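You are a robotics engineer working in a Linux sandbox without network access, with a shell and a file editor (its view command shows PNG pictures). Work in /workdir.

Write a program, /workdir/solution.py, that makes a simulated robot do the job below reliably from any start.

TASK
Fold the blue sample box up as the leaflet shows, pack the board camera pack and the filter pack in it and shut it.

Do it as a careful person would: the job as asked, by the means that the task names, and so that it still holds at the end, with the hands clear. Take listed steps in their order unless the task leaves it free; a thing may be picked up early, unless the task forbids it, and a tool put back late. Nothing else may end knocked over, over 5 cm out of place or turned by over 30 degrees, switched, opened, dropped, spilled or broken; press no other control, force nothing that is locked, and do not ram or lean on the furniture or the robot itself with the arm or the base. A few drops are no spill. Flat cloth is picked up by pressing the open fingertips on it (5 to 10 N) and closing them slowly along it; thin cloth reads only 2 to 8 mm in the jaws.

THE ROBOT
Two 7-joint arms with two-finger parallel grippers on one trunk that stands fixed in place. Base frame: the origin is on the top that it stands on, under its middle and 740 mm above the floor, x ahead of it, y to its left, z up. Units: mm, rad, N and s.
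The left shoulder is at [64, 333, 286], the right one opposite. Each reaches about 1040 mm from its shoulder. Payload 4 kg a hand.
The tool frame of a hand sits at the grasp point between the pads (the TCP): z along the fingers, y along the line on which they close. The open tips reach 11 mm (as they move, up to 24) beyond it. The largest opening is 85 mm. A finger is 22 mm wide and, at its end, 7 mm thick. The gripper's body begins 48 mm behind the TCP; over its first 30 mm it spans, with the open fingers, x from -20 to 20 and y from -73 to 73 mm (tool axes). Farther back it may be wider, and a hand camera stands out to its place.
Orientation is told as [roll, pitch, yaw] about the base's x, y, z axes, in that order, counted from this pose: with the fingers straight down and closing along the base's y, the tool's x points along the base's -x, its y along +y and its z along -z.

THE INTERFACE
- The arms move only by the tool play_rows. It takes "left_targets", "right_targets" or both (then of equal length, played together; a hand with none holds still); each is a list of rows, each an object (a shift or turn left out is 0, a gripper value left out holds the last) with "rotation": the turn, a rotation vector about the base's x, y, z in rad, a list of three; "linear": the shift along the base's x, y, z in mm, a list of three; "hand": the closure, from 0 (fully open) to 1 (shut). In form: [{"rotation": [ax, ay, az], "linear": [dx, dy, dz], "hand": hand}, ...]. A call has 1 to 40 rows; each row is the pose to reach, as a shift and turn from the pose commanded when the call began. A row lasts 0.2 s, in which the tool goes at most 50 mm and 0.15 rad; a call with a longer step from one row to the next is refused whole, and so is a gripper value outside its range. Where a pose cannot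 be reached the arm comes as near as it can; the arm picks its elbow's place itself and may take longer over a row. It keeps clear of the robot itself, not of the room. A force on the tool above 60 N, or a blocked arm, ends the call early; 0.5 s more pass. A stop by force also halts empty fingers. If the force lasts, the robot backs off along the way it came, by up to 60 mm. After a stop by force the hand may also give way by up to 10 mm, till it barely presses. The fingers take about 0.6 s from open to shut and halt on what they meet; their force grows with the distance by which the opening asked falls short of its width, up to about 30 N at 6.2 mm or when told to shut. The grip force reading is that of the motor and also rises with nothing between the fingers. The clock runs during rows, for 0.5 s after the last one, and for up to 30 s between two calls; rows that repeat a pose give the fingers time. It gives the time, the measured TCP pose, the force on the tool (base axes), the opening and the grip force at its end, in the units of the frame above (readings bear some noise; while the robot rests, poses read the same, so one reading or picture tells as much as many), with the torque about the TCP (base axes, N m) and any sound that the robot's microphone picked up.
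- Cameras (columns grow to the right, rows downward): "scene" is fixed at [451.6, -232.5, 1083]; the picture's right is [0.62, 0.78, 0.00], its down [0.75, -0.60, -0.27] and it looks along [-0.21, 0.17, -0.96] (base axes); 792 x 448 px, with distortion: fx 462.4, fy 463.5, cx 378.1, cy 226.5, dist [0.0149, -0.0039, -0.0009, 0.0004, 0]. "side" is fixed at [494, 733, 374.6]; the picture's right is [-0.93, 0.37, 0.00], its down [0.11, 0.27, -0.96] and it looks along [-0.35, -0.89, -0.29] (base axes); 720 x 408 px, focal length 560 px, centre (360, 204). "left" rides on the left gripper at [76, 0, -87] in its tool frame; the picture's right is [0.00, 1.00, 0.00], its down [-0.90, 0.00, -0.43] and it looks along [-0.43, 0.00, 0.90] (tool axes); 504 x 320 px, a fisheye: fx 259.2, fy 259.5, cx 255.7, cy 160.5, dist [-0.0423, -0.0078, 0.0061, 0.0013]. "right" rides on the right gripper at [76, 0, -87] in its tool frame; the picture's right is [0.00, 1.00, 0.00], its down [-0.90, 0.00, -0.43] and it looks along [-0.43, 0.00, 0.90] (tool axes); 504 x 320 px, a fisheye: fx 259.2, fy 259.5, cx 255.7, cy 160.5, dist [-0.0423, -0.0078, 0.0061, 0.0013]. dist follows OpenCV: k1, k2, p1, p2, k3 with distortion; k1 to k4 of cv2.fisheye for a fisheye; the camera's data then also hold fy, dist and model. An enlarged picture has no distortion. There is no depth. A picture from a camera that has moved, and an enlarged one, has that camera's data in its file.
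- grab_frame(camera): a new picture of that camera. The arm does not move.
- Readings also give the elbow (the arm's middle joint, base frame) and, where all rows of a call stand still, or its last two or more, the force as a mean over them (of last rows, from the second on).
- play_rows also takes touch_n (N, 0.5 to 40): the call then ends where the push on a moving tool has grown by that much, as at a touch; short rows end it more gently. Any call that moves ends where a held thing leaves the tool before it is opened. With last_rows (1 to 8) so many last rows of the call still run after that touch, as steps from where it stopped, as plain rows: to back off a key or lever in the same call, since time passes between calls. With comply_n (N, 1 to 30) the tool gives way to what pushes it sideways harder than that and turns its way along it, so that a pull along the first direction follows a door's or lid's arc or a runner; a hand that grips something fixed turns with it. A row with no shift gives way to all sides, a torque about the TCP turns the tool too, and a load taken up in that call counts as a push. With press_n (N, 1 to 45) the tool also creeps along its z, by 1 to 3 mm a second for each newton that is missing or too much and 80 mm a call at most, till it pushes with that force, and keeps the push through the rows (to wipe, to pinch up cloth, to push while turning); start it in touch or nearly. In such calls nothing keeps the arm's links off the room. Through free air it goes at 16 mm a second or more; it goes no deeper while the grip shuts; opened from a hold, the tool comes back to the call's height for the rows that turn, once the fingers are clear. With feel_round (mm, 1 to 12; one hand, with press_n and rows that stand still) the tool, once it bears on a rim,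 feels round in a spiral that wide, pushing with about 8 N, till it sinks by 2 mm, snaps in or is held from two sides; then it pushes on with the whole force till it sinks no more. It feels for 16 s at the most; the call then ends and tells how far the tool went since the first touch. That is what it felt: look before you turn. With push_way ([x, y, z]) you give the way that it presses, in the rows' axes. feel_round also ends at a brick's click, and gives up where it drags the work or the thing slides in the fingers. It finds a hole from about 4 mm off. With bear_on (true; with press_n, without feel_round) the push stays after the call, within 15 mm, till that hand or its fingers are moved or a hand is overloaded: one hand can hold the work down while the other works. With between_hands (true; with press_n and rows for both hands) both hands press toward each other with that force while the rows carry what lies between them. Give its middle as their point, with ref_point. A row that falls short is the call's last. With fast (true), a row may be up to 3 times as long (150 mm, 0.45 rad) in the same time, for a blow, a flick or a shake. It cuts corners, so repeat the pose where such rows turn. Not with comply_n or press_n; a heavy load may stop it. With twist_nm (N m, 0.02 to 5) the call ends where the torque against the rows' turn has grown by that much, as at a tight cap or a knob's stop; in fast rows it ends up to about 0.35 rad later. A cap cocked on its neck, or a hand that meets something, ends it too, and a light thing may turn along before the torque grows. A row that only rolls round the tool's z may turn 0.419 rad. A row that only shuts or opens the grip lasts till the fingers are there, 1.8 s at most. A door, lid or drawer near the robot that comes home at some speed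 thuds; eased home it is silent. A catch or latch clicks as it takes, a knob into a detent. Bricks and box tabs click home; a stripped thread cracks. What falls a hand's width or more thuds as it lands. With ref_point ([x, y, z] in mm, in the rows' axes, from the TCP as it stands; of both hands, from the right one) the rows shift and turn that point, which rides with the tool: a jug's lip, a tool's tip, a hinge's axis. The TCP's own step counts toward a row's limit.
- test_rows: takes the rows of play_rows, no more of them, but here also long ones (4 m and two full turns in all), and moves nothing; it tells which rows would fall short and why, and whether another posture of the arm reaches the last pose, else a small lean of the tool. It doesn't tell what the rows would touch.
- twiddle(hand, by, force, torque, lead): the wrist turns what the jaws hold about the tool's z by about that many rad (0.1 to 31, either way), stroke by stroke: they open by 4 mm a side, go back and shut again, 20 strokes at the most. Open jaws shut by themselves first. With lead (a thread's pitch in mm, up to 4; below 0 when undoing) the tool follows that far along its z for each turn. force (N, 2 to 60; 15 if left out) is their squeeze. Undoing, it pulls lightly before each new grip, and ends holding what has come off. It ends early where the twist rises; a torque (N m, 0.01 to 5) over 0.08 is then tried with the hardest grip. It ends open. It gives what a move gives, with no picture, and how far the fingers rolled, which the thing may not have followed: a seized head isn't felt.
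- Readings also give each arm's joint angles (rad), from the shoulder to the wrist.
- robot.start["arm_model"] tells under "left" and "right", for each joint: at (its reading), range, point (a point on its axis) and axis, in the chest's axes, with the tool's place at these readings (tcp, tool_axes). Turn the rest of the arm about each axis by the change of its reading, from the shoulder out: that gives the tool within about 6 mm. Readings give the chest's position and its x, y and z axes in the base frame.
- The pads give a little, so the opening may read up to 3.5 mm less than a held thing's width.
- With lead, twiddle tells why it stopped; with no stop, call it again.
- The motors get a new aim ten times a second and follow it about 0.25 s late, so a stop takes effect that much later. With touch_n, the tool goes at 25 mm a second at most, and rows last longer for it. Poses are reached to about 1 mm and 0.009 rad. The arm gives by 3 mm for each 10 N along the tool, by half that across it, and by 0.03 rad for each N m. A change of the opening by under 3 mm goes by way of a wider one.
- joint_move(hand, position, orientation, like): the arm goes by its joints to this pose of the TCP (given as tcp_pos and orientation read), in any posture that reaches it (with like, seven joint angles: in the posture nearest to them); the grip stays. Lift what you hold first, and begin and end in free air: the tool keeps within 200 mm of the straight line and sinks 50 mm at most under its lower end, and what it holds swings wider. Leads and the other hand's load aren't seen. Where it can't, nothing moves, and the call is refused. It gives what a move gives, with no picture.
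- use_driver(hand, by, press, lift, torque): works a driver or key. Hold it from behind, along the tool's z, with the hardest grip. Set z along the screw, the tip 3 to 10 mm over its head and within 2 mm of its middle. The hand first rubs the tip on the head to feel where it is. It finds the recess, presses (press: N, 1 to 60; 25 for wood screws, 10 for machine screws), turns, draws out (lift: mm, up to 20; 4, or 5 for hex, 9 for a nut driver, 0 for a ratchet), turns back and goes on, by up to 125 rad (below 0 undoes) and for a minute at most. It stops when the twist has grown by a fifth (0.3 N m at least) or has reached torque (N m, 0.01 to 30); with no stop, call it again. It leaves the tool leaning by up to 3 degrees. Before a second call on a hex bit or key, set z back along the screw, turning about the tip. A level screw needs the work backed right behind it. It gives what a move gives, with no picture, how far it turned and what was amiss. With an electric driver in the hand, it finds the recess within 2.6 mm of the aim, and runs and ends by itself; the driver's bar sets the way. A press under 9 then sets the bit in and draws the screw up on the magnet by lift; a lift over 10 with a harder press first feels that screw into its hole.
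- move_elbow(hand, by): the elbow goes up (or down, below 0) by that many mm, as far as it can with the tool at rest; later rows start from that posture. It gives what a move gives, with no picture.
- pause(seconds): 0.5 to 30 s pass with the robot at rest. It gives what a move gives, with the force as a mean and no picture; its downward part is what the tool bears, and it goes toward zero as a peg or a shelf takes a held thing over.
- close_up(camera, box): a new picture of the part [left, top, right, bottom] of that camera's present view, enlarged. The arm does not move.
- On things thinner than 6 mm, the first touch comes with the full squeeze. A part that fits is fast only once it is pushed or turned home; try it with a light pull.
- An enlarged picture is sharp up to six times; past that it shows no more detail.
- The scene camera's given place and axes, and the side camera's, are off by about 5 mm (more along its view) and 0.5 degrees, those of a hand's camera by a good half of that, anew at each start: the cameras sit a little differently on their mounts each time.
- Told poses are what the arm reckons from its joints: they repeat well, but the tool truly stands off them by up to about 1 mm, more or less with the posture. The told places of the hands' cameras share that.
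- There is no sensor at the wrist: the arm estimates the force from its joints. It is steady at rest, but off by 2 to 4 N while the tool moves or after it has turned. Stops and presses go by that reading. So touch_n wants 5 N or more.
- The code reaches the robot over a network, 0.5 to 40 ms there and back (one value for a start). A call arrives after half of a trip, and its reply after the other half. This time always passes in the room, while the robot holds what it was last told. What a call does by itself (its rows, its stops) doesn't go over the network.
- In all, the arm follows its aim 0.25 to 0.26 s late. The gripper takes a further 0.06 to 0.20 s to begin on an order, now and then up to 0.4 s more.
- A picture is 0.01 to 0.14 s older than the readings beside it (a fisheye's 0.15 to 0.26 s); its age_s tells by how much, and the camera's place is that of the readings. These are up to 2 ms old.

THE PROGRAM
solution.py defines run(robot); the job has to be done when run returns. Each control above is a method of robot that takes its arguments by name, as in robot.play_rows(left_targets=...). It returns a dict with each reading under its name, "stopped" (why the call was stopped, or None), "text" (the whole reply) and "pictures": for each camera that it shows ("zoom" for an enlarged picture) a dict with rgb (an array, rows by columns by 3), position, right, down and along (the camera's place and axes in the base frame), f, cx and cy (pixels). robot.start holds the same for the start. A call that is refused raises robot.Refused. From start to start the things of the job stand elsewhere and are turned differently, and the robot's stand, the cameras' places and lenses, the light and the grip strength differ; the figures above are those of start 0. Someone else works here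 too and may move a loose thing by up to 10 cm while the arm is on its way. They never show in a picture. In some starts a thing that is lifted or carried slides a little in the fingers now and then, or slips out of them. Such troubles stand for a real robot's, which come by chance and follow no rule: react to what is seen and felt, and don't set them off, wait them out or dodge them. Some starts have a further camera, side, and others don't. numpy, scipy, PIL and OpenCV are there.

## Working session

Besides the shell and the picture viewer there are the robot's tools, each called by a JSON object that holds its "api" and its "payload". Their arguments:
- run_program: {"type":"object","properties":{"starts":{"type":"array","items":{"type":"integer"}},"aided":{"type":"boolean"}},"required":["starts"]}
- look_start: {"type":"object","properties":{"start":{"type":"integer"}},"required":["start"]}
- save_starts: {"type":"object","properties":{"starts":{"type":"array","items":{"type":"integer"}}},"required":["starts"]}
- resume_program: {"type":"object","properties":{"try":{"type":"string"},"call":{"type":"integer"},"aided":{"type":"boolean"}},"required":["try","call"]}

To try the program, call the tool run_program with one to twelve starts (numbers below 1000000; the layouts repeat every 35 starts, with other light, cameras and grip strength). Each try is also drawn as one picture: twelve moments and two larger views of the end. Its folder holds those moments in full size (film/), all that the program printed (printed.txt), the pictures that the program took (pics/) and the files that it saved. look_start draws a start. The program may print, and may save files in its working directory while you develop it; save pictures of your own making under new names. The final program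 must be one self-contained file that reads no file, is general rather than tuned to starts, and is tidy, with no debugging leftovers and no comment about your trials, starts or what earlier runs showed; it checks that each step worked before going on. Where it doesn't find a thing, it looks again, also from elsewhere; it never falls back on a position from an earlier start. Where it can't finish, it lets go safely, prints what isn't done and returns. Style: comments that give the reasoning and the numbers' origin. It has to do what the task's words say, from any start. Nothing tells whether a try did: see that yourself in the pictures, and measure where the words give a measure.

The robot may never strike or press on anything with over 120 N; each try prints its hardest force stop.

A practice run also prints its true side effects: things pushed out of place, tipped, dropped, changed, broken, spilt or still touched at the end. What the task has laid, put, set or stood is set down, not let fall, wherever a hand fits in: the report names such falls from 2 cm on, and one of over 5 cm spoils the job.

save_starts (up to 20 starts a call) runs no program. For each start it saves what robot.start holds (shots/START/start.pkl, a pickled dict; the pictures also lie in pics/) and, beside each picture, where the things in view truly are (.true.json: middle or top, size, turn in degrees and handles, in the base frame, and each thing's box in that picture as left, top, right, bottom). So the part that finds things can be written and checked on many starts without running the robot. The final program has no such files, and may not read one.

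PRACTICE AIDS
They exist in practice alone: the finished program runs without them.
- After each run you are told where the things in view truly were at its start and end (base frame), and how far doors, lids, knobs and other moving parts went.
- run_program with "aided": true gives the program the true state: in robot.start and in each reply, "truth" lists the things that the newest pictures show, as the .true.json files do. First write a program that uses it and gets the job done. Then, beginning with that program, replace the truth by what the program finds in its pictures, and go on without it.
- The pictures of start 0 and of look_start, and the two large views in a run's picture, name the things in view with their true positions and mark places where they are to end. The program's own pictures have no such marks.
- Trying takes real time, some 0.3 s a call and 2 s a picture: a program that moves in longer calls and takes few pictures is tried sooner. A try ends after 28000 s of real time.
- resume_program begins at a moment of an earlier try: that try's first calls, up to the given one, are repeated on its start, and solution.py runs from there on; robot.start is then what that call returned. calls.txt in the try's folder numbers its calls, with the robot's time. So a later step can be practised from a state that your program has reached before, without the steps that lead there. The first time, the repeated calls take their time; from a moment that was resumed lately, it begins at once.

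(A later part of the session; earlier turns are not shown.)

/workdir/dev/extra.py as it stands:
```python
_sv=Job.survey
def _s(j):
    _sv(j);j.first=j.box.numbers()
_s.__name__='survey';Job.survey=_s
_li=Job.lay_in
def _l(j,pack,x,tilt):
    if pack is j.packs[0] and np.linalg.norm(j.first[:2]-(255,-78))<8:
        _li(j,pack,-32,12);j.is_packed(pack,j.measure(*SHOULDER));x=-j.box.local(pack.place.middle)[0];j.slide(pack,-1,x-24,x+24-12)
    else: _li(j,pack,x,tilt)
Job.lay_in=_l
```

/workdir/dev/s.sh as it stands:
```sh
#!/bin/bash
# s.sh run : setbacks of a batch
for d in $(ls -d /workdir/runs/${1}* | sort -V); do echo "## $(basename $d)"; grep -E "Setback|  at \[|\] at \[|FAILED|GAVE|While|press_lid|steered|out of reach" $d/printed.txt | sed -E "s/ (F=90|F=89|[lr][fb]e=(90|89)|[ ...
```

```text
truly, at the end (base frame, mm): blue sample box middle [268.0, 39.0, 2.0], turned 90.0 degrees; board camera pack middle [261.0, 82.0, 13.0], turned -179.0 degrees; blue sample box inside top [264.0, 39.0, 3.0], turned 90.0 degrees; filter pack middle [263.0, 11.0, 12.0], turned 1.0 degrees; blue sample box right wall top middle [268.0, 124.0, 62.0], turned to 91.2 degrees (shut 90.0, open 0.0); blue sample box right front ear middle [298.0, 124.0, 31.0], turned to 89.5 degrees (shut 90.0, open 0.0); blue sample box right outer wall middle [268.0, 128.0, 32.0], turned to 89.6 degrees (shut 90.0, open 0.0); blue sample box right inner wall middle [268.0, 121.0, 32.0], turned to 88.1 degrees (shut 90.0, open 0.0); blue sample box right lid wing middle [267.0, 115.0, 38.0], turned to 92.4 degrees (shut 90.0, open 0.0); blue sample box right back ear middle [238.0, 124.0, 30.0], turned to 89.5 degrees (shut 90.0, open 0.0); blue sample box left wall top middle [267.0, -46.0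, 63.0], turned to 90.4 degrees (shut 90.0, open 0.0); blue sample box lid middle [267.0, 39.0, 60.0], turned to 91.3 degrees (shut 90.0, open 0.0); blue sample box left front ear middle [298.0, -46.0, 31.0], turned to 89.5 degrees (shut 90.0, open 0.0); blue sample box left outer wall middle [267.0, -49.0, 32.0], turned to 89.5 degrees (shut 90.0, open 0.0); blue sample box front wall middle [322.0, 39.0, 32.0], turned to 89.1 degrees (shut 90.0, open 0.0); blue sample box tuck flap middle [319.0, 39.0, 31.0], turned to 88.3 degrees (shut 90.0, open 0.0)
truly, parts that move: blue sample box right front ear turns from 90 (shut) to 0 (open) degrees: -0 at the start, -23.1 to 146.3 on the way, 89.5 at the end; blue sample box right outer wall turns from 90 (shut) to 0 (open) degrees: -0 at the start, -0.3 to 90.4 on the way, 89.6 at the end; blue sample box front wall turns from 90 (shut) to 0 (open) degrees: 0 at the start, -9 to 146.6 on the way, 89.1 at the end; blue sample box right wall top turns from 90 (shut) to 0 (open) degrees: 0 at the start, -0.1 to 95.7 on the way, 91.2 at the end; blue sample box right inner wall turns from 90 (shut) to 0 (open) degrees: 0 at the start, 0 to 109.6 on the way, 88.1 at the end; blue sample box right back ear turns from 90 (shut) to 0 (open) degrees: 0 at the start, -36.7 to 142.7 on the way, 89.5 at the end; blue sample box back wall turns from 90 (shut) to 0 (open) degrees: -0 at the start, -0 to 150.6 on the way, 85.9 at the end; blue sample box left front ear turns from 90 (shut) to 0 (open) degrees: -0 at the start, -23.1 to 147.3 on the way, 89.5 at the end

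start 13: the program ran to its end; ended at 758 s after 361 calls; force stops 0; side effects: none; picture: runs/056_start13/film.png
truly, at the start (base frame, mm): blue sample box middle [174.0, -100.0, 2.0], turned 85.0 degrees; board camera pack middle [60.0, -530.0, 10.0], turned -166.0 degrees; blue sample box inside top [170.0, -99.0, 3.0], turned 85.0 degrees; filter pack middle [208.0, 199.0, 9.0], turned 174.0 degrees; blue sample box right front ear middle [266.0, 2.0, 2.0], turned to -0.0 degrees (shut 90.0, open 0.0); blue sample box front wall middle [258.0, -107.0, 2.0], turned to 0.0 degrees (shut 90.0, open 0.0); blue sample box right outer wall middle [184.0, 19.0, 2.0], turned to -0.0 degrees (shut 90.0, open 0.0); blue sample box right wall top middle [187.0, 53.0, 2.0], turned to 0.0 degrees (shut 90.0, open 0.0); blue sample box right inner wall middle [190.0, 86.0, 2.0], turned to 0.0 degrees (shut 90.0, open 0.0); blue sample box left front ear middle [248.0, -215.0, 2.0], turned to -0.0 degrees (shut 90.0, open 0.0); blue sample box right back ear middle [101.0, 16.0, 2.0], turned to 0.0 degrees (shut 90.0, open 0.0); blue sample box left outer wall middle [164.0, -218.0, 2.0], turned to -0.0 degrees (shut 90.0, open 0.0); blue sample box back wall middle [90.0, -92.0, 2.0], turned to -0.0 degrees (shut 90.0, open 0.0); blue sample box left wall top middle [161.0, -252.0, 2.0], turned to 0.0 degrees (shut 90.0, open 0.0); blue sample box left inner wall middle [158.0, -285.0, 2.0], turned to 0.0 degrees (shut 90.0, open 0.0); blue sample box left back ear middle [82.0, -201.0, 2.0], turned to 0.0 degrees (shut 90.0, open 0.0)
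truly, at the end (base frame, mm): blue sample box middle [266.0, 39.0, 2.0], turned 90.0 degrees; board camera pack middle [260.0, 81.0, 13.0], turned 3.0 degrees; blue sample box inside top [262.0, 39.0, 3.0], turned 90.0 degrees; filter pack middle [261.0, 9.0, 12.0], turned 180.0 degrees; blue sample box right wall top middle [266.0, 125.0, 63.0], turned to 90.8 degrees (shut 90.0, open 0.0); blue sample box right front ear middle [297.0, 125.0, 31.0], turned to 89.5 degrees (shut 90.0, open 0.0); blue sample box right outer wall middle [266.0, 128.0, 32.0], turned to 89.5 degrees (shut 90.0, open 0.0); blue sample box right inner wall middle [266.0, 121.0, 32.0], turned to 88.6 degrees (shut 90.0, open 0.0); blue sample box right lid wing middle [265.0, 116.0, 38.0], turned to 92.1 degrees (shut 90.0, open 0.0); blue sample box right back ear middle [237.0, 125.0, 30.0], turned to 89.5 degrees (shut 90.0, open 0.0); blue sample box left wall top middle [266.0, -46.0, 62.0], turned to 91.1 degrees (shut 90.0, open 0.0); blue sample box lid middle [266.0, 39.0, 60.0], turned to 91.3 degrees (shut 90.0, open 0.0); blue sample box left front ear middle [297.0, -46.0, 31.0], turned to 89.5 degrees (shut 90.0, open 0.0); blue sample box left outer wall middle [266.0, -49.0, 32.0], turned to 89.5 degrees (shut 90.0, open 0.0); blue sample box front wall middle [321.0, 39.0, 32.0], turned to 89.1 degrees (shut 90.0, open 0.0); blue sample box tuck flap middle [318.0, 39.0, 31.0], turned to 88.3 degrees (shut 90.0, open 0.0)
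truly, parts that move: blue sample box right front ear turns from 90 (shut) to 0 (open) degrees: -0 at the start, -23.9 to 148.4 on the way, 89.5 at the end; blue sample box front wall turns from 90 (shut) to 0 (open) degrees: 0 at the start, -8.5 to 146.9 on the way, 89.1 at the end; blue sample box right outer wall turns from 90 (shut) to 0 (open) degrees: -0 at the start, -0.4 to 90.4 on the way, 89.5 at the end; blue sample box right wall top turns from 90 (shut) to 0 (open) degrees: 0 at the start, -0.1 to 94.4 on the way, 90.8 at the end; blue sample box right inner wall turns from 90 (shut) to 0 (open) degrees: 0 at the start, 0 to 109 on the way, 88.6 at the end; blue sample box left front ear turns from 90 (shut) to 0 (open) degrees: -0 at the start, -23.9 to 149.6 on the way, 89.5 at the end; blue sample box right back ear turns from 90 (shut) to 0 (open) degrees: 0 at the start, -44.1 to 143.1 on the way, 89.5 at the end; blue sample box left outer wall turns from 90 (shut) to 0 (open) degrees: -0 at the start, -1.1 to 90.4 on the way, 89.5 at the end

start 3: the program ran to its end; ended at 729 s after 387 calls; force stops 0; side effects: none; picture: runs/056_start3/film.png
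truly, at the start (base frame, mm): blue sample box middle [255.0, -78.0, 2.0], turned 108.0 degrees; board camera pack middle [253.0, -407.0, 10.0], turned -130.0 degrees; blue sample box inside top [251.0, -79.0, 3.0], turned 108.0 degrees; filter pack middle [290.0, 231.0, 9.0], turned -64.0 degrees; blue sample box right front ear middle [301.0, 51.0, 2.0], turned to -0.0 degrees (shut 90.0, open 0.0); blue sample box front wall middle [335.0, -53.0, 2.0], turned to 0.0 degrees (shut 90.0, open 0.0); blue sample box left inner wall middle [312.0, -255.0, 2.0], turned to 0.0 degrees (shut 90.0, open 0.0); blue sample box right outer wall middle [219.0, 35.0, 2.0], turned to -0.0 degrees (shut 90.0, open 0.0); blue sample box left front ear middle [367.0, -156.0, 2.0], turned to -0.0 degrees (shut 90.0, open 0.0); blue sample box right wall top middle [208.0, 67.0, 2.0], turned to 0.0 degrees (shut 90.0, open 0.0); blue sample box right inner wall middle [198.0, 99.0, 2.0], turned to 0.0 degrees (shut 90.0, open 0.0); blue sample box left wall top middle [301.0, -224.0, 2.0], turned to 0.0 degrees (shut 90.0, open 0.0); blue sample box left outer wall middle [291.0, -192.0, 2.0], turned to -0.0 degrees (shut 90.0, open 0.0); blue sample box right back ear middle [143.0, 0.0, 2.0], turned to 0.0 degrees (shut 90.0, open 0.0); blue sample box back wall middle [174.0, -104.0, 2.0], turned to -0.0 degrees (shut 90.0, open 0.0); blue sample box left back ear middle [209.0, -207.0, 2.0], turned to 0.0 degrees (shut 90.0, open 0.0)
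truly, at the end (base frame, mm): blue sample box middle [249.0, -1.0, 2.0], turned 90.0 degrees; board camera pack middle [244.0, -56.0, 13.0], turned 179.0 degrees; blue sample box inside top [245.0, -1.0, 3.0], turned 90.0 degrees; filter pack middle [243.0, 372.0, 9.0], turned 1.0 degrees; blue sample box left lid wing middle [186.0, -100.0, 115.0], turned to 1.1 degrees (shut 90.0, open 0.0); blue sample box right lid wing middle [187.0, 98.0, 115.0], turned to 1.3 degrees (shut 90.0, open 0.0); blue sample box left wall top middle [249.0, -86.0, 62.0], turned to 93.3 degrees (shut 90.0, open 0.0); blue sample box right wall top middle [249.0, 84.0, 63.0], turned to 87.7 degrees (shut 90.0, open 0.0); blue sample box left front ear middle [279.0, -86.0, 31.0], turned to 89.5 degrees (shut 90.0, open 0.0); blue sample box right front ear middle [280.0, 84.0, 31.0], turned to 89.5 degrees (shut 90.0, open 0.0); blue sample box left outer wall middle [249.0, -90.0, 32.0], turned to 89.5 degrees (shut 90.0, open 0.0); blue sample box right outer wall middle [249.0, 87.0, 32.0], turned to 89.5 degrees (shut 90.0, open 0.0); blue sample box left inner wall middle [249.0, -82.0, 32.0], turned to 86.0 degrees (shut 90.0, open 0.0); blue sample box right inner wall middle [249.0, 80.0, 33.0], turned to 91.6 degrees (shut 90.0, open 0.0); blue sample box left back ear middle [216.0, -86.0, 33.0], turned to 89.4 degrees (shut 90.0, open 0.0); blue sample box right back ear middle [216.0, 84.0, 33.0], turned to 89.4 degrees (shut 90.0, open 0.0)
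truly, parts that move: blue sample box right front ear turns from 90 (shut) to 0 (open) degrees: -0 at the start, -23.1 to 150.1 on the way, 89.5 at the end; blue sample box front wall turns from 90 (shut) to 0 (open) degrees: 0 at the start, -9.5 to 146.6 on the way, 89.8 at the end; blue sample box left inner wall turns from 90 (shut) to 0 (open) degrees: 0 at the start, 0 to 109.2 on the way, 86 at the end; blue sample box right outer wall turns from 90 (shut) to 0 (open) degrees: -0 at the start, -0.3 to 90.4 on the way, 89.5 at the end; blue sample box left front ear turns from 90 (shut) to 0 (open) degrees: -0 at the start, -23.1 to 147.8 on the way, 89.5 at the end; blue sample box right wall top turns from 90 (shut) to 0 (open) degrees: 0 at the start, -0.1 to 89.5 on the way, 87.7 at the end; blue sample box right inner wall turns from 90 (shut) to 0 (open) degrees: 0 at the start, 0 to 109.6 on the way, 91.6 at the end; blue sample box left wall top turns from 90 (shut) to 0 (open) degrees: 0 at the start, -0.2 to 95.4 on the way, 93.3 at the end

start 16: the program ran to its end; ended at 755 s after 370 calls; force stops 0; side effects: none; picture: runs/056_start16/film.png
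truly, at the start (base frame, mm): blue sample box middle [230.0, -105.0, 2.0], turned 110.0 degrees; board camera pack middle [189.0, -387.0, 10.0], turned 2.0 degrees; blue sample box inside top [226.0, -107.0, 3.0], turned 110.0 degrees; filter pack middle [230.0, 314.0, 9.0], turned -150.0 degrees; blue sample box right front ear middle [270.0, 25.0, 2.0], turned to -0.0 degrees (shut 90.0, open 0.0); blue sample box front wall middle [309.0, -76.0, 2.0], turned to 0.0 degrees (shut 90.0, open 0.0); blue sample box left inner wall middle [295.0, -280.0, 2.0], turned to 0.0 degrees (shut 90.0, open 0.0); blue sample box left wall top middle [283.0, -249.0, 2.0], turned to 0.0 degrees (shut 90.0, open 0.0); blue sample box left front ear middle [346.0, -178.0, 2.0], turned to -0.0 degrees (shut 90.0, open 0.0); blue sample box right outer wall middle [189.0, 6.0, 2.0], turned to -0.0 degrees (shut 90.0, open 0.0); blue sample box left outer wall middle [272.0, -217.0, 2.0], turned to -0.0 degrees (shut 90.0, open 0.0); blue sample box right wall top middle [177.0, 38.0, 2.0], turned to 0.0 degrees (shut 90.0, open 0.0); blue sample box right inner wall middle [165.0, 69.0, 2.0], turned to 0.0 degrees (shut 90.0, open 0.0); blue sample box left back ear middle [190.0, -236.0, 2.0], turned to 0.0 degrees (shut 90.0, open 0.0); blue sample box right back ear middle [114.0, -33.0, 2.0], turned to 0.0 degrees (shut 90.0, open 0.0)
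truly, at the end (base frame, mm): blue sample box middle [266.0, 38.0, 2.0], turned 90.0 degrees; board camera pack middle [260.0, 81.0, 13.0], turned 2.0 degrees; blue sample box inside top [262.0, 38.0, 3.0], turned 90.0 degrees; filter pack middle [261.0, 9.0, 12.0], turned -179.0 degrees; blue sample box right wall top middle [265.0, 123.0, 63.0], turned to 84.2 degrees (shut 90.0, open 0.0); blue sample box right front ear middle [296.0, 123.0, 31.0], turned to 89.5 degrees (shut 90.0, open 0.0); blue sample box right outer wall middle [265.0, 127.0, 32.0], turned to 89.6 degrees (shut 90.0, open 0.0); blue sample box right inner wall middle [265.0, 120.0, 33.0], turned to 95.1 degrees (shut 90.0, open 0.0); blue sample box right lid wing middle [265.0, 114.0, 38.0], turned to 93.4 degrees (shut 90.0, open 0.0); blue sample box right back ear middle [236.0, 123.0, 30.0], turned to 89.5 degrees (shut 90.0, open 0.0); blue sample box left wall top middle [266.0, -47.0, 63.0], turned to 90.0 degrees (shut 90.0, open 0.0); blue sample box left front ear middle [297.0, -47.0, 31.0], turned to 89.5 degrees (shut 90.0, open 0.0); blue sample box lid middle [266.0, 38.0, 60.0], turned to 91.3 degrees (shut 90.0, open 0.0); blue sample box left outer wall middle [266.0, -50.0, 32.0], turned to 89.5 degrees (shut 90.0, open 0.0); blue sample box front wall middle [320.0, 38.0, 32.0], turned to 89.1 degrees (shut 90.0, open 0.0); blue sample box tuck flap middle [317.0, 38.0, 31.0], turned to 88.3 degrees (shut 90.0, open 0.0)
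truly, parts that move: blue sample box right front ear turns from 90 (shut) to 0 (open) degrees: -0 at the start, -24.9 to 150.2 on the way, 89.5 at the end; blue sample box front wall turns from 90 (shut) to 0 (open) degrees: 0 at the start, -8.1 to 147.3 on the way, 89.1 at the end; blue sample box left inner wall turns from 90 (shut) to 0 (open) degrees: 0 at the start, 0 to 110.5 on the way, 89.4 at the end; blue sample box left wall top turns from 90 (shut) to 0 (open) degrees: 0 at the start, -0.3 to 93.2 on the way, 90 at the end; blue sample box left front ear turns from 90 (shut) to 0 (open) degrees: -0 at the start, -24.9 to 149.1 on the way, 89.5 at the end; blue sample box right outer wall turns from 90 (shut) to 0 (open) degrees: -0 at the start, -0.3 to 90.4 on the way, 89.6 at the end; blue sample box left outer wall turns from 90 (shut) to 0 (open) degrees: -0 at the start, -0.9 to 90.4 on the way, 89.5 at the end; blue sample box right wall top turns from 90 (shut) to 0 (open) degrees: 0 at the start, -0.1 to 86.8 on the way, 84.2 at the end
```

```bash
cd /workdir/dev; N=14 W=190 ./s.sh 056; echo; tail -n 30 ../runs/056_start3/printed.txt | cut -c1-220
```

```text
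## 056_start2
Setback: the left hand did not get hold of a wall of the box
  [145] at [raise_flat_front:1849, raise_front:1349, grasp_wall:893, grasp:720] t=296 L(228 56 60) F(1 -2 2) o0 R(171 -59 28) F(0 -0 42) o0 box(185 -16 2)102,0 F=1
Setback: the left hand did not get hold of a wall of the box
  [176] at [raise_flat_front:1849, raise_front:1349, grasp_wall:893, grasp:720] t=348 L(226 55 60) F(1 -1 0) o0 R(171 -58 28) F(0 -4 42) o0 box(186 -16 2)102,0 
Setback: the left hand did not get hold of a wall of the box
  [207] at [raise_flat_front:1849, raise_front:1349, grasp_wall:893, grasp:720] t=400 L(226 56 60) F(-1 -1 2) o0 R(171 -57 28) F(-1 -4 40) o0 box(185 -16 2)102,0 
  steered t=1004 box(265 39 2)90,0 rt=92 ri=88 lt=92 L=66 rw=94 lw=94 T=107
  press_lid 61.0 t=1013 box(265 39 2)90,0 rt=92 ri=88 lt=92 L=92 rw=94 lw=94 T=88
## 056_start3
Setback: the board camera pack is not in the box
  [268] at [pack_in:1709, settle:1693] t=548 L(320 151 245) F(0 -0 -2) o85 R(360 -420 245) F(1 1 -0) o85 box(249 -1 2)90,0 B=85 rt=88 ri=92 lt=93 rw=1 lw=1
Setback: the board camera pack is not to be seen
  [295] at [pack_in:1707, seek:1037] t=586 L(300 331 270) F(-0 -1 -2) o85 R(300 -329 270) F(0 1 -1) o85 box(249 -1 2)90,0 rt=88 ri=92 lt=93 li=86 rw=1 lw=1
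Setback: the board camera pack is not to be seen
  [322] at [pack_in:1707, seek:1037] t=630 L(300 329 270) F(0 0 -2) o85 R(300 -329 270) F(-1 -0 -1) o85 box(249 -1 2)90,0 rt=88 ri=92 lt=93 li=86 rw=1 lw=1
Setback: the board camera pack is not to be seen
  [353] at [pack_in:1707, seek:1037] t=673 L(301 330 270) F(-1 0 -3) o85 R(300 -331 270) F(1 -0 0) o85 box(249 -1 2)90,0 rt=88 ri=92 lt=93 li=86 rw=1 lw=1
Setback: the board camera pack is not to be seen
  [383] at [pack_in:1707, seek:1037] t=719 L(301 329 270) F(-1 1 -2) o85 R(300 -330 270) F(0 -1 -0) o85 box(249 -1 2)90,0 rt=88 ri=92 lt=93 li=86 rw=1 lw=1
GAVE UP
## 056_start6
Setback: the right hand lost its hold
  [261] at [pack_in:1708, _l:1968, lay_in:1645, move:708, move_both:689, check_holds:628] t=547 L(359 421 245) F(1 -2 0) o85 R(248 -189 45) F(-1 -2 9) o0 box(249 0 2)90,0 B=86 rt=89 ri=91 lt
  steered t=767 box(267 39 2)90,0 rt=88 ri=91 lt=91 L=64 rw=93 lw=94 T=109
  press_lid 60.9 t=776 box(267 38 2)90,0 rt=88 ri=91 lt=91 L=91 rw=93 lw=94 T=88
## 056_start7
  steered t=708 box(268 37 2)89,0 rt=90 ri=90 lt=92 L=68 rw=92 lw=93 T=103
  press_lid 60.4 t=718 box(268 37 2)89,0 rt=90 ri=89 lt=92 L=93 rw=92 lw=93 T=87
## 056_start9
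  steered t=720 box(267 39 2)90,0 rt=91 ri=88 lt=90 L=63 rw=92 lw=93 T=112
  press_lid 60.8 t=730 box(268 39 2)90,0 rt=91 ri=88 lt=90 L=91 rw=92 lw=93 T=88
## 056_start13
  steered t=738 box(266 40 2)90,0 rt=91 ri=89 lt=91 L=64 rw=92 lw=95 T=109
  press_lid 60.5 t=747 box(266 40 2)90,0 rt=91 ri=89 lt=91 L=91 rw=92 lw=95 T=88
## 056_start16
  steered t=735 box(265 39 2)90,0 rt=84 ri=95 lt=90 L=64 rw=93 lw=95 T=109
  press_lid 60.4 t=745 box(266 38 2)90,0 rt=84 ri=95 lt=90 L=91 rw=93 lw=95 T=88
## 056_start20
  steered t=718 box(267 39 2)90,0 rt=91 ri=88 lt=92 L=64 rw=95 lw=94 T=111
  press_lid 60.7 t=728 box(268 39 2)90,0 rt=91 ri=88 lt=92 L=91 rw=95 lw=94 T=88
## 056_start27
  steered t=709 box(266 40 2)90,0 rt=91 ri=88 lt=92 L=64 rw=94 lw=95 T=107
  press_lid 60.8 t=719 box(267 39 2)90,0 rt=91 ri=88 lt=92 L=91 rw=94 lw=95 T=88
## 056_start28
  steered t=687 box(265 40 2)90,0 rt=90 ri=90 lt=90 L=64 rw=93 lw=94 T=109
  press_lid 60.2 t=696 box(266 40 2)90,0 rt=90 ri=90 lt=90 L=91 rw=93 lw=94 T=88
## 056_start30
  steered t=766 box(266 40 2)90,0 rt=86 ri=93 lt=90 L=63 rw=90 lw=93 T=111
  press_lid 60.6 t=775 box(267 39 2)90,0 rt=86 ri=93 lt=90 L=91 rw=90 lw=93 T=88
## 056_start32
Setback: the left hand lost its hold
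  [33] at [clear_table:1149, put_aside:1137, move:708, move_both:689, check_holds:628] t=83 L(249 345 44) F(-0 1 -0) o0 R(360 -419 246) F(-1 -1 -1) o85 box(251 -30 2)104,0 
  steered t=728 box(265 39 2)90,0 rt=90 ri=89 lt=92 L=64 rw=94 lw=93 T=108
  press_lid 60.2 t=738 box(266 39 2)90,0 rt=90 ri=89 lt=92 L=91 rw=94 lw=93 T=88

  [306] spot board  False  ('(244 -56 13)', 179.0)
  [310] spot board  False  ('(244 -56 13)', 179.0)
  [314] spot board  False  ('(244 -56 13)', 179.0)
  [318] spot board  False  ('(244 -56 13)', 179.0)
  [322] spot board  False  ('(244 -56 13)', 179.0)
Setback: the board camera pack is not to be seen
  [322] at ['pack_in:1707', 'seek:1037'] t=630 L(300 329 270) F(0 0 -2) o85 R(300 -329 270) F(-1 -0 -1) o85 box(249 -1 2)90,0 rfe=90 lfe=90 rbe=89 lbe=89 ro=90 rt=88 ri=92 lo=90 lt=93 li=86 rw=1 lw=1
  [329] locate True (248.9 -2.4 90.5) err(-0.1 -1.4 0.5) f43
  [329] spot board  False  ('(244 -56 13)', 179.0)
  [334] spot board  False  ('(244 -56 13)', 179.0)
  [335] spot board  False  ('(244 -56 13)', 179.0)
  [341] spot board  False  ('(244 -56 13)', 179.0)
  [345] spot board  False  ('(244 -56 13)', 179.0)
  [349] spot board  False  ('(244 -56 13)', 179.0)
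  [353] spot board  False  ('(244 -56 13)', 179.0)
Setback: the board camera pack is not to be seen
  [353] at ['pack_in:1707', 'seek:1037'] t=673 L(301 330 270) F(-1 0 -3) o85 R(300 -331 270) F(1 -0 0) o85 box(249 -1 2)90,0 rfe=90 lfe=90 rbe=89 lbe=89 ro=90 rt=88 ri=92 lo=90 lt=93 li=86 rw=1 lw=1
  [360] locate True (249.1 -1.8 90.5) err(0.1 -0.8 0.5) f44
  [360] spot board  False  ('(244 -56 13)', 179.0)
  [365] spot board  False  ('(244 -56 13)', 179.0)
  [366] spot board  False  ('(244 -56 13)', 179.0)
  [371] spot board  False  ('(244 -56 13)', 179.0)
  [375] spot board  False  ('(244 -56 13)', 179.0)
  [379] spot board  False  ('(244 -56 13)', 179.0)
  [383] spot board  False  ('(244 -56 13)', 179.0)
Setback: the board camera pack is not to be seen
  [383] at ['pack_in:1707', 'seek:1037'] t=719 L(301 329 270) F(-1 1 -2) o85 R(300 -330 270) F(0 -1 -0) o85 box(249 -1 2)90,0 rfe=90 lfe=90 rbe=89 lbe=89 ro=90 rt=88 ri=92 lo=90 lt=93 li=86 rw=1 lw=1
GAVE UP
[387] END real1615 t=729 L(360 418 245) F(0 -0 -2) o85 R(360 -420 245) F(1 1 -1) o85 box(249 -1 2)90,0 rfe=90 lfe=90 rbe=89 lbe=89 ro=90 rt=88 ri=92 lo=90 lt=93 li=86 rw=1 lw=1
                                                                                                                                                                                                                            
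```

View /workdir/runs/056_start3/film.png

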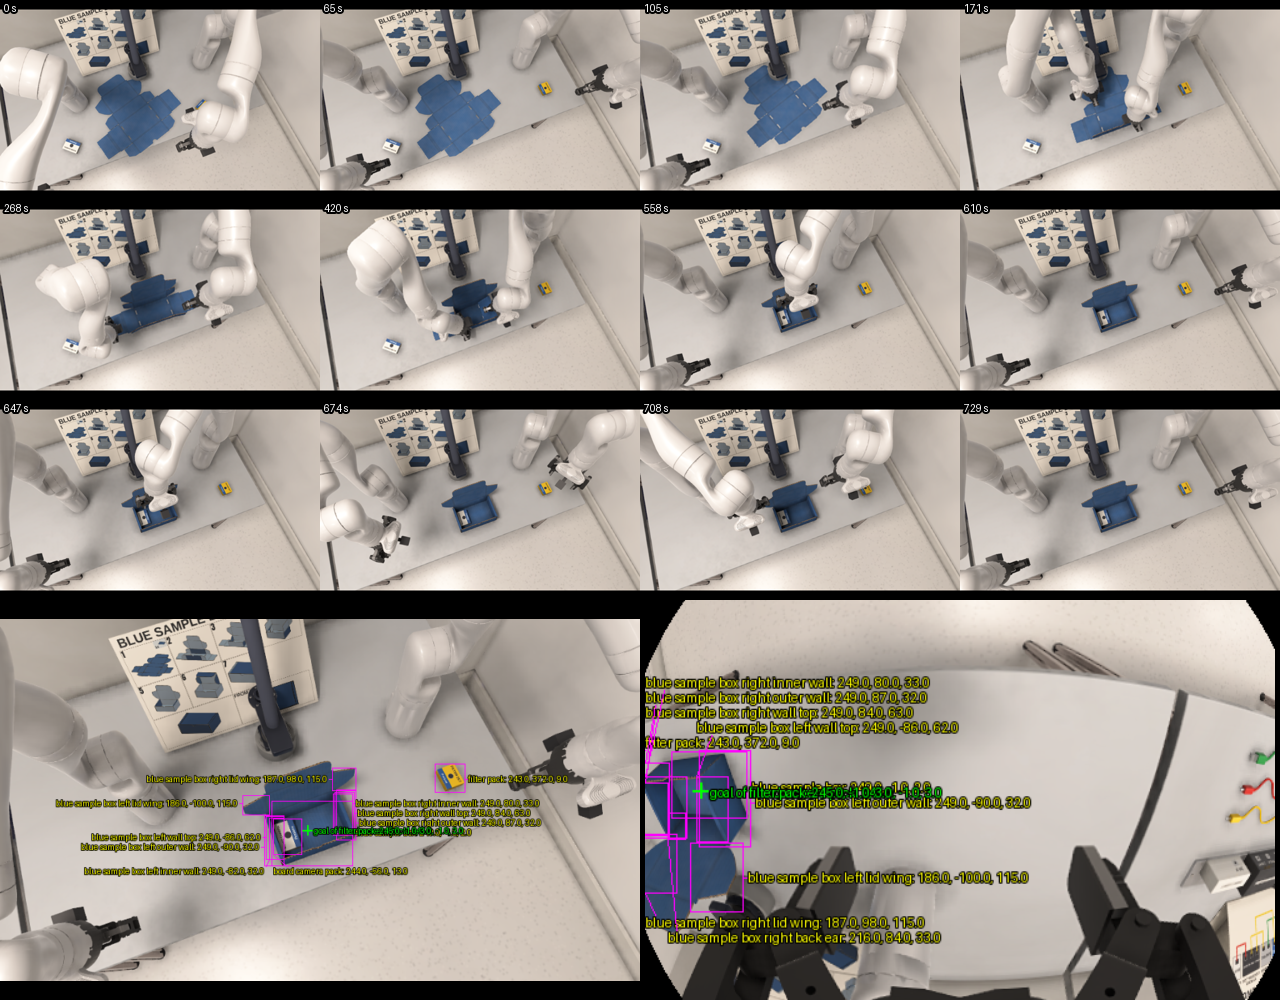

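```bash
cd /workdir/dev; rm -f extra.py; cat src/1_geo.py src/2_see.py
```

```text
"""Fold the blue sample box as its leaflet shows, pack the two packs and shut it.

Lengths are in mm, angles in degrees, forces in N.  Most moves are written in the
box frame: origin on the table under the middle of the box's floor, x along its
long side, y toward the lid, z up.  The box is folded with its lid toward the
robot, so the box's +x side (side = +1) is the left arm's and -x the right arm's.

Creased card springs back to about 0.6 of the angle at which it was held for a
few seconds, so whatever has to stand square by itself is first folded to 150.
"""
import time
from functools import partial

import cv2
import numpy as np
from scipy.optimize import least_squares, minimize
from scipy.spatial.transform import Rotation

X, Y, Z = np.eye(3)
HAND = {1: "left", -1: "right"}


class Trouble(Exception):
    """A step did not come out as it should."""


class OutOfReach(Trouble):
    """An arm fell short of a pose."""


# ------------------------------------------------------------------ geometry

def vec(*values):
    return np.array(values, float)


def unit(v):
    return np.asarray(v, float) / np.linalg.norm(v)


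def sin(angle):
    return np.sin(np.radians(angle))


def cos(angle):
    return np.cos(np.radians(angle))


def tan(angle):
    return np.tan(np.radians(angle))


def wrap(angle):
    return (angle + 180) % 360 - 180


def heading(v):
    return np.degrees(np.arctan2(v[1], v[0]))


def rot(axis, angle):
    return Rotation.from_rotvec(axis * np.radians(angle)).as_matrix()


def rotvec(matrix):
    return Rotation.from_matrix(matrix).as_rotvec()


class Place:
    """Where a thing stands on the table: its middle and its turn."""

    def __init__(self, x, y, yaw):
        self.middle = vec(x, y, 0)
        self.yaw = wrap(yaw)
        self.axes = rot(Z, yaw)

    def world(self, points):
        return np.asarray(points, float) @ self.axes.T + self.middle

    def local(self, points):
        return (np.asarray(points, float) - self.middle) @ self.axes

    def numbers(self):
        return vec(self.middle[0], self.middle[1], self.yaw)

    def near(self, other, distance, angle):
        return (np.linalg.norm(self.middle - other.middle) < distance
                and abs(wrap(self.yaw - other.yaw)) < angle)


# ----------------------------------------------------------------- the blank
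# The die cut of this kind of box, measured on enlarged pictures.  The card is
# 3 thick and its creases lie in its middle plane.

HALF_CARD = 1.5
HALF_LENGTH, HALF_DEPTH = 88, 54        # of the floor, to its creases
WALL = 61                               # front and back wall, crease to crease
LID = 104.5
RIM = 64                                # top of a rolled side wall
EAR_CREASE, WING_CREASE = 85, 77


def rectangle(x0, x1, y0, y1):
    return [(x0, y0), (x1, y0), (x1, y1), (x0, y1)]


def mirrored(half):
    return half + [(-x, y) for x, y in reversed(half)]


class Panel:
    """One panel of the blank, with points every 4 mm round its flat outline."""

    def __init__(self, parent, outline, crease, axis):
        self.parent, self.crease, self.axis = parent, vec(*crease, HALF_CARD), axis
        corners = np.array(outline, float)
        turning = np.sign(cv2.contourArea(corners.astype(np.float32), True))
        points, normals = [], []
        for a, b in zip(corners, np.roll(corners, -1, 0)):
            count = max(1, round(np.linalg.norm(b - a) / 4))
            along = unit(b - a)
            for k in range(count):
                points.append([*(a + (b - a) * (k + .5) / count), HALF_CARD])
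                normals.append(turning * vec(along[1], -along[0], 0))
        self.points, self.normals = np.array(points), np.array(normals)


def die_cut():
    ear = [(85, 56.5), (130, 56.5), (134.5, 61), (134.5, 97), (109, 111.5), (85, 113)]
    wing = [(77, 117.5), (100, 127), (109, 135), (115, 143), (128.5, 160), (128.5, 194),
            (77, 212.5)]
    inner = [(156, 51), (214.3, 48.3), (214.3, 38), (217.5, 36), (217.5, 20), (214.3, 18)]
    inner += [(x, -y) for x, y in reversed(inner)]
    front = mirrored([(85.5, -54), (85.5, -115), (10.5, -115), (7.4, -107.6), (3, -105)])
    tuck = mirrored([(72.5, 219.5), (72.5, 256), (67, 269), (54.5, 274)])
    panels = {"floor": Panel(None, rectangle(-88, 88, -54, 54), (0, 0), X),
              "front": Panel("floor", front, (0, -54), -X),
              "back": Panel("floor", rectangle(-85.5, 85.5, 54, 115), (0, 54), X),
              "lid": Panel("back", rectangle(-78.5, 78.5, 115, 219.5), (0, 115), X),
              "tuck": Panel("lid", tuck, (0, 219.5), X)}
    for side in (1, -1):
        for name, parent, outline, crease in (
                ("front ear", "front", [(x, -y) for x, y in ear], EAR_CREASE),
                ("back ear", "back", ear, EAR_CREASE),
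                ("wing", "lid", wing, WING_CREASE),
                ("outer", "floor", rectangle(88, 149.5, -55.3, 55.3), 88),
                ("rim", ("outer", side), rectangle(149.5, 156, -51, 51), 149.5),
                ("inner", ("rim", side), inner, 156)):
            panels[name, side] = Panel(parent, [(side * x, y) for x, y in outline],
                                       (side * crease, 0), -side * Y)
    return panels


PANELS = die_cut()
OUTLINE = np.vstack([panel.points[::3] for panel in PANELS.values()])


def panel_frame(name, folds):
    """Turn and shift that take a panel from the flat blank to its folded place."""
    panel = PANELS[name]
    if panel.parent is None:
        return np.eye(3), np.zeros(3)
    turn, shift = panel_frame(panel.parent, folds)
    own = rot(panel.axis, folds.get(name, 0))
    return turn @ own, turn @ (panel.crease - own @ panel.crease) + shift


def hangs_on(name, other):
    return name is not None and (name == other or hangs_on(PANELS[name].parent, other))


def cut_edge(name):
    """The points of a panel's outline that lie on no crease."""
    points = PANELS[name].points
    others = np.vstack([panel.points for other, panel in PANELS.items() if other != name])
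    return points[np.linalg.norm(points[:, None] - others, axis=2).min(1) > 2.5]


def is_steady(name, folds):
    """Whether a panel's place is certain: it lies flat or is locked at 90."""
    if name is None:
        return True
    return folds.get(name, 0) in (0, 90) and is_steady(PANELS[name].parent, folds)


class Pack:
    """A pack and the print on its top: title, dark dot, blue stripe with a logo."""

    WIDTH = 48

    def __init__(self, name, length, height, ground, dot_y, dot_radius):
        self.name, self.length, self.height = name, length, height
        self.place = None
        self.out_of_reach = []          # grips that the arms could not take where it lies
        x, y = np.meshgrid(np.arange(.25, length, .5) - length / 2, np.arange(-23.75, 24, .5))
        top = np.ones(x.shape + (3,), np.float32) * np.float32(ground)
        top[(abs(y - 14.7) < 2.7) & (abs(x) < .41 * length)] *= .65
        top[np.hypot(x, y - dot_y) < dot_radius] = (55, 55, 55)
        top[y < -11] = (55, 85, 135)
        top[(abs(y + 17.5) < 3.5) & (abs(x) < .24 * length)] = (135, 160, 195)
        inside = np.s_[3:-2:3, 3:-2:3]
        self.points = np.c_[x[inside].ravel(), y[inside].ravel()]
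        self.colours = cv2.GaussianBlur(top, (0, 0), 3)[inside].reshape(-1, 3)
        self.yellow = ground[0] > 2 * ground[2]


def the_packs():
    return [Pack("board camera pack", 70, 19, (231, 226, 216), -2, 8),
            Pack("filter pack", 56, 18, (204, 163, 37), 0, 6.3)]


# -------------------------------------------------------------------- seeing

def sample(image, pixels):
    """The image's values at these pixels; NaN outside of it."""
    flat = np.float32(pixels).reshape(-1, 2)
    padded = np.zeros((-(-len(flat) // 1024) * 1024, 2), np.float32)
    padded[:len(flat)] = flat
    values = cv2.remap(image, padded.reshape(-1, 1024, 2), None, cv2.INTER_LINEAR,
                       borderValue=(np.nan,) * 4)
    values = values.reshape(-1, *image.shape[2:])[:len(flat)]
    return values.reshape(pixels.shape[:-1] + image.shape[2:])


class View:
    """One picture.  mount is the camera's error on its mount: shift, then turn (rad)."""

    def __init__(self, camera, picture, mount):
        self.camera, self.data, self.mount = camera, picture, mount
        self.position = np.array(picture["position"], float)
        self.axes = np.array([picture[k] for k in ("right", "down", "along")], float).T
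        # Table, floor and arms are grey, so the picture's median gives the colour cast.
        rgb = np.float32(picture["rgb"])
        lit = rgb[rgb.sum(2) > 150]
        cast = np.median(lit / lit.mean(1, keepdims=True), 0) if len(lit) else np.ones(3)
        self.rgb = rgb / np.float32(cast)
        soft = cv2.GaussianBlur(self.rgb, (0, 0), .7)
        self.bright = soft.mean(2)
        self.blue = soft[..., 2] - soft[..., 0]
        # (blue - red) / brightness is about 1 on the card, lit or shaded, and 0 on grey.
        self.card = np.clip((self.blue / (self.bright + 10) - .2) / .4, 0, 1)

    def project(self, points, mount=None):
        mount = self.mount if mount is None else mount
        axes = self.axes @ Rotation.from_rotvec(mount[3:]).as_matrix()
        x, y, z = np.moveaxis((points - self.position - self.axes @ mount[:3]) @ axes, -1, 0)
        k = self.data.get("dist")
        if self.data.get("model") == "fisheye":
            r = np.hypot(x, y) + 1e-9
            t = np.minimum(np.arctan2(r, z), 1.4)
            scale = t * np.polyval([*k[::-1], 1], t * t) / r
            x, y = x * scale, y * scale
        else:
            x, y = (np.clip(v / np.maximum(z, 1), -2, 2) for v in (x, y))
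            if k is not None:
                r2 = x * x + y * y
                scale = 1 + r2 * (k[0] + r2 * (k[1] + r2 * k[4]))
                x, y = (x * scale + 2 * k[2] * x * y + k[3] * (r2 + 2 * x * x),
                        y * scale + 2 * k[3] * x * y + k[2] * (r2 + 2 * y * y))
        f = self.data["f"]
        return np.stack([f * x + self.data["cx"], self.data.get("fy", f) * y + self.data["cy"]], -1)


def silhouette(view, place, folds):
    """Points, outward normals and tangents (box frame) where steady card meets the table."""
    eye = place.local(view.position)
    cover = np.zeros((1200, 1600), np.uint8)
    margin = 300                        # so that card outside of the picture is covered too
    edges = []
    for name, panel in PANELS.items():
        turn, shift = panel_frame(name, folds)
        face = panel.points @ turn.T + shift
        face += turn[:, 2] * HALF_CARD * np.sign((eye - face[0]) @ turn[:, 2])
        cv2.fillPoly(cover, [np.int32(np.round(view.project(place.world(face)) + margin))], 1)
        if is_steady(name, folds) and abs(unit(eye - face.mean(0)) @ turn[:, 2]) > .2:
            edges.append([face, panel.normals @ turn.T, np.cross(panel.normals, Z) @ turn.T])
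    edges = np.concatenate(edges, 1)
    pixels, ways, scale = edge_in_picture(view, place, *edges)
    reach = np.maximum(scale[:, None] * vec(4, 8), vec(2.5, 4))
    beyond = pixels[:, None] + ways[:, None] * reach[..., None] + margin
    free = sample(np.float32(cover), beyond).sum(1) < .1
    return edges[:, free]


def edge_in_picture(view, place, points, normals, tangents):
    """Pixels of edge points, their normals in the picture, and pixels for each mm."""
    pixels = view.project(place.world(points))
    out, along = (view.project(place.world(points + way)) - pixels for way in (normals, tangents))
    out -= along * ((out * along).sum(1) / ((along * along).sum(1) + 1e-9))[:, None]
    scale = np.linalg.norm(out, axis=1) + 1e-9
    return pixels, out / scale[:, None], scale


def search_box(views, folds, guess, span, turn_span):
    """Coarse search: the place at which the silhouette has card inside and none outside."""
    step = 10 if span > 60 else 5
    shifts = np.arange(-span, span + 1, step)
    grid = np.stack(np.meshgrid(shifts, shifts, [0]), -1).reshape(-1, 1, 3)
    outlines = []
    for view in views:
        points, normals, _ = silhouette(view, guess, folds)
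        every = max(1, len(points) // 90)
        outlines.append((points[::every], normals[::every]))
    best = (-np.inf, guess)
    for turn in np.arange(-turn_span, turn_span + .1, step / 2):
        place = Place(*guess.middle[:2], guess.yaw + turn)
        score = np.zeros(len(grid))
        for view, (points, normals) in zip(views, outlines):
            inside, outside = (
                sample(view.card, view.project(place.world(points + way * normals) + grid))
                for way in (-step, step))
            score += np.nansum(inside - outside, 1)
        k = score.argmax()
        if score[k] > best[0]:
            best = (score[k], Place(*(place.middle + grid[k, 0])[:2], place.yaw))
    return best[1]


def find_edges(view, place, folds, reach):
    """Where, within reach of each silhouette point, the picture steps from card to table."""
    points, normals, tangents = silhouette(view, place, folds)
    pixels, ways, scale = edge_in_picture(view, place, points, normals, tangents)
    steps = np.arange(-24, 24.1, .5)
    lines = pixels[:, None] + ways[:, None] * steps[:, None]
    blue, card, bright = (sample(image, lines) for image in (view.blue, view.card, view.bright))
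    found = []
    for k in range(len(points)):
        drop = np.nan_to_num(blue[k, :-4] - blue[k, 4:])
        drop[abs(steps[2:-2]) > np.clip(reach * scale[k], 1.5, 19)] = 0
        i = drop.argmax() + 2
        if not 7 <= i < len(steps) - 7:
            continue
        # The black fingers hide card too: beyond a true edge lies something lighter.
        if card[k, i - 6] > .6 and card[k, i + 6] < .35 and bright[k, i + 6] > .7 * bright[k, i - 6]:
            profile = blue[k, i - 6:i + 7]
            share = (profile - profile[-1]) / (profile[0] - profile[-1] + 1e-6)
            found.append((k, steps[i - 6] + .5 * (np.clip(share, 0, 1).sum() - .5)))
    keep = np.array([k for k, _ in found], int)
    seen = pixels[keep] + ways[keep] * np.array([offset for _, offset in found])[:, None]
    return points[keep], normals[keep], seen, ways[keep]


def fit_box(views, folds, place, known, calibrate=False):
    """Refine the box's place on its edges.  Returns it, how well they fix it, and the mounts.

    known is None or (place, normal) of a wall that is held: the jaws fix the box's
    turn and its place along that normal, which counts as 20 edge points each.
    With calibrate, the cameras' mounts are fitted too, held by their stated
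    tolerances (3 mm and 0.3 degrees on a hand, 5 mm and 0.5 degrees when fixed).
    """
    cameras = sorted({view.camera for view in views}) if calibrate else []
    spread = np.concatenate([vec(3, 3, 3, .005, .005, .005) * (1.7 if name == "scene" else 1)
                             for name in cameras] + [[]])
    values = np.concatenate([place.numbers(), np.zeros(len(spread))])

    def mounts(values):
        return dict(zip(cameras, (values[3:] * spread).reshape(-1, 6)))

    def off_the_jaws(values):
        if known is None:
            return []
        return 20 ** .5 * vec(known[0].local(vec(*values[:2], 0)) @ known[1],
                              100 * np.radians(wrap(values[2] - known[0].yaw)))

    def misses(values, edges):
        place, fitted = Place(*values[:3]), mounts(values)
        return np.concatenate([
            ((view.project(place.world(points), fitted.get(view.camera)) - seen) * ways).sum(1)
            for view, (points, _, seen, ways) in zip(views, edges)])

    for reach, tolerance in ((12, 2), (6, 1), (3, .6)):
        edges = [find_edges(view, Place(*values[:3]), folds, reach) for view in views]
        if sum(len(edge[0]) for edge in edges) < 12:
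            return place, 0, {}
        start = values[:3].copy()
        for _ in range(3):              # points that miss by more than the tolerance lose weight
            weights = 1 / np.hypot(1, misses(values, edges) / tolerance)
            values = least_squares(
                lambda v: np.r_[weights * misses(v, edges), off_the_jaws(v), v[3:], (v[:3] - start) / 30],
                values, method="lm").x
        for view in views:
            view.mount = mounts(values).get(view.camera, view.mount)
    # Firmness: the number of edge points that hold the place in its least held direction.
    points, normals = (np.vstack([edge[k] for edge in edges]) for k in (0, 1))
    rows = np.c_[normals[:, :2], np.cross(points, normals)[:, 2] / 100][abs(misses(values, edges)) < 1.2]
    held = rows.T @ rows + (0 if known is None else 20 * np.diag([*abs(known[1][:2]), 1]))
    return Place(*values[:3]), np.linalg.eigvalsh(held)[0], mounts(values)


def fold_angle(view, place, folds, name):
    """The angle at which the cut edges of a panel, and of those that hang on it, show best.

    A cut edge shows its brown flutes, so it stands out against blue card as well.
    Seen edge-on it lies on the crease, which shows at any angle; that counts half.
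    """
    contrast = cv2.morphologyEx(view.card, cv2.MORPH_GRADIENT, np.ones((3, 3)))
    contrast = cv2.GaussianBlur(contrast, (0, 0), 1)
    edges = {each: cut_edge(each) for each in PANELS if hangs_on(each, name)}

    def score(angle):
        frames = {each: panel_frame(each, {**folds, name: angle}) for each in edges}
        points = np.vstack([edges[each] @ turn.T + shift for each, (turn, shift) in frames.items()])
        facing = abs(unit(place.local(view.position) - points.mean(0)) @ frames[name][0][:, 2])
        shown = np.nansum(sample(contrast, view.project(place.world(points))))
        return shown if facing > .1 else shown / 2

    return max(range(-20, 121, 4), key=score)


def lid_angle(views, place):
    """The lid's fold: only at its true angle do two views agree on where its white print lies."""
    x, y = np.meshgrid(np.arange(-70., 70), np.arange(125., 212))
    outside = np.c_[x.ravel(), y.ravel(), np.zeros(x.size)]

    def agreement(angle):
        turn, shift = panel_frame("lid", {"back": 90, "lid": angle})
        points = place.world(outside @ turn.T + shift)
        seen = [np.nan_to_num(sample(view.bright, view.project(points))) for view in views[:2]]
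        return np.corrcoef(*seen)[0, 1]

    return max(range(20, 101), key=agreement)


def print_match(view, pack, z, poses):
    """Correlation of the pack's print with the picture, for rows of (x, y, yaw)."""
    c, s = cos(poses[:, 2:]), sin(poses[:, 2:])
    x, y = pack.points.T
    points = np.stack([poses[:, :1] + c * x - s * y, poses[:, 1:2] + s * x + c * y,
                       np.full((len(poses), len(x)), float(z))], -1)
    seen = sample(view.rgb, view.project(points))
    yellow = seen[..., 0].mean(1) > 1.35 * seen[..., 2].mean(1)
    seen, model = seen - seen.mean(1, keepdims=True), pack.colours - pack.colours.mean(0)
    match = (seen * model).sum((1, 2)) / np.sqrt(((seen ** 2).sum((1, 2)) + 1) * (model ** 2).sum())
    return np.where(yellow == pack.yellow, np.nan_to_num(match), 0)


def find_pack(view, pack, z, xs, ys):
    """The pack with its top at height z within these ranges, and how well its print matches."""
    step = 1.5
    x, y = np.meshgrid(np.arange(*xs, step), np.arange(*ys, step))
    plane = sample(view.bright, view.project(np.stack([x, y, np.full(x.shape, float(z))], -1)))
    plane = np.nan_to_num(plane)
    # Every dark spot of about the dot's size is tried in all turns.
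    spot = cv2.GaussianBlur(plane, (0, 0), 7) - cv2.GaussianBlur(plane, (0, 0), 2.5)
    peaks = np.flatnonzero((spot == cv2.dilate(spot, np.ones((7, 7)))) & (spot > 4) & (plane > 0))
    peaks = peaks[np.argsort(-spot.flat[peaks])[:150]]
    if not len(peaks):
        return None, 0
    poses = np.array([(x.flat[k], y.flat[k], yaw) for k in peaks for yaw in range(0, 360, 15)])
    best = (None, 0)
    for k in np.argsort(-print_match(view, pack, z, poses))[:3]:
        fit = minimize(lambda pose: -print_match(view, pack, z, pose[None])[0], poses[k],
                       method="Nelder-Mead",
                       options={"initial_simplex": poses[k] + np.r_[[[0, 0, 0]], np.diag([2, 2, 6])],
                                "xatol": .1, "fatol": 1e-4})
        if -fit.fun > best[1]:
            best = (Place(*fit.x), -fit.fun)
    return best
```

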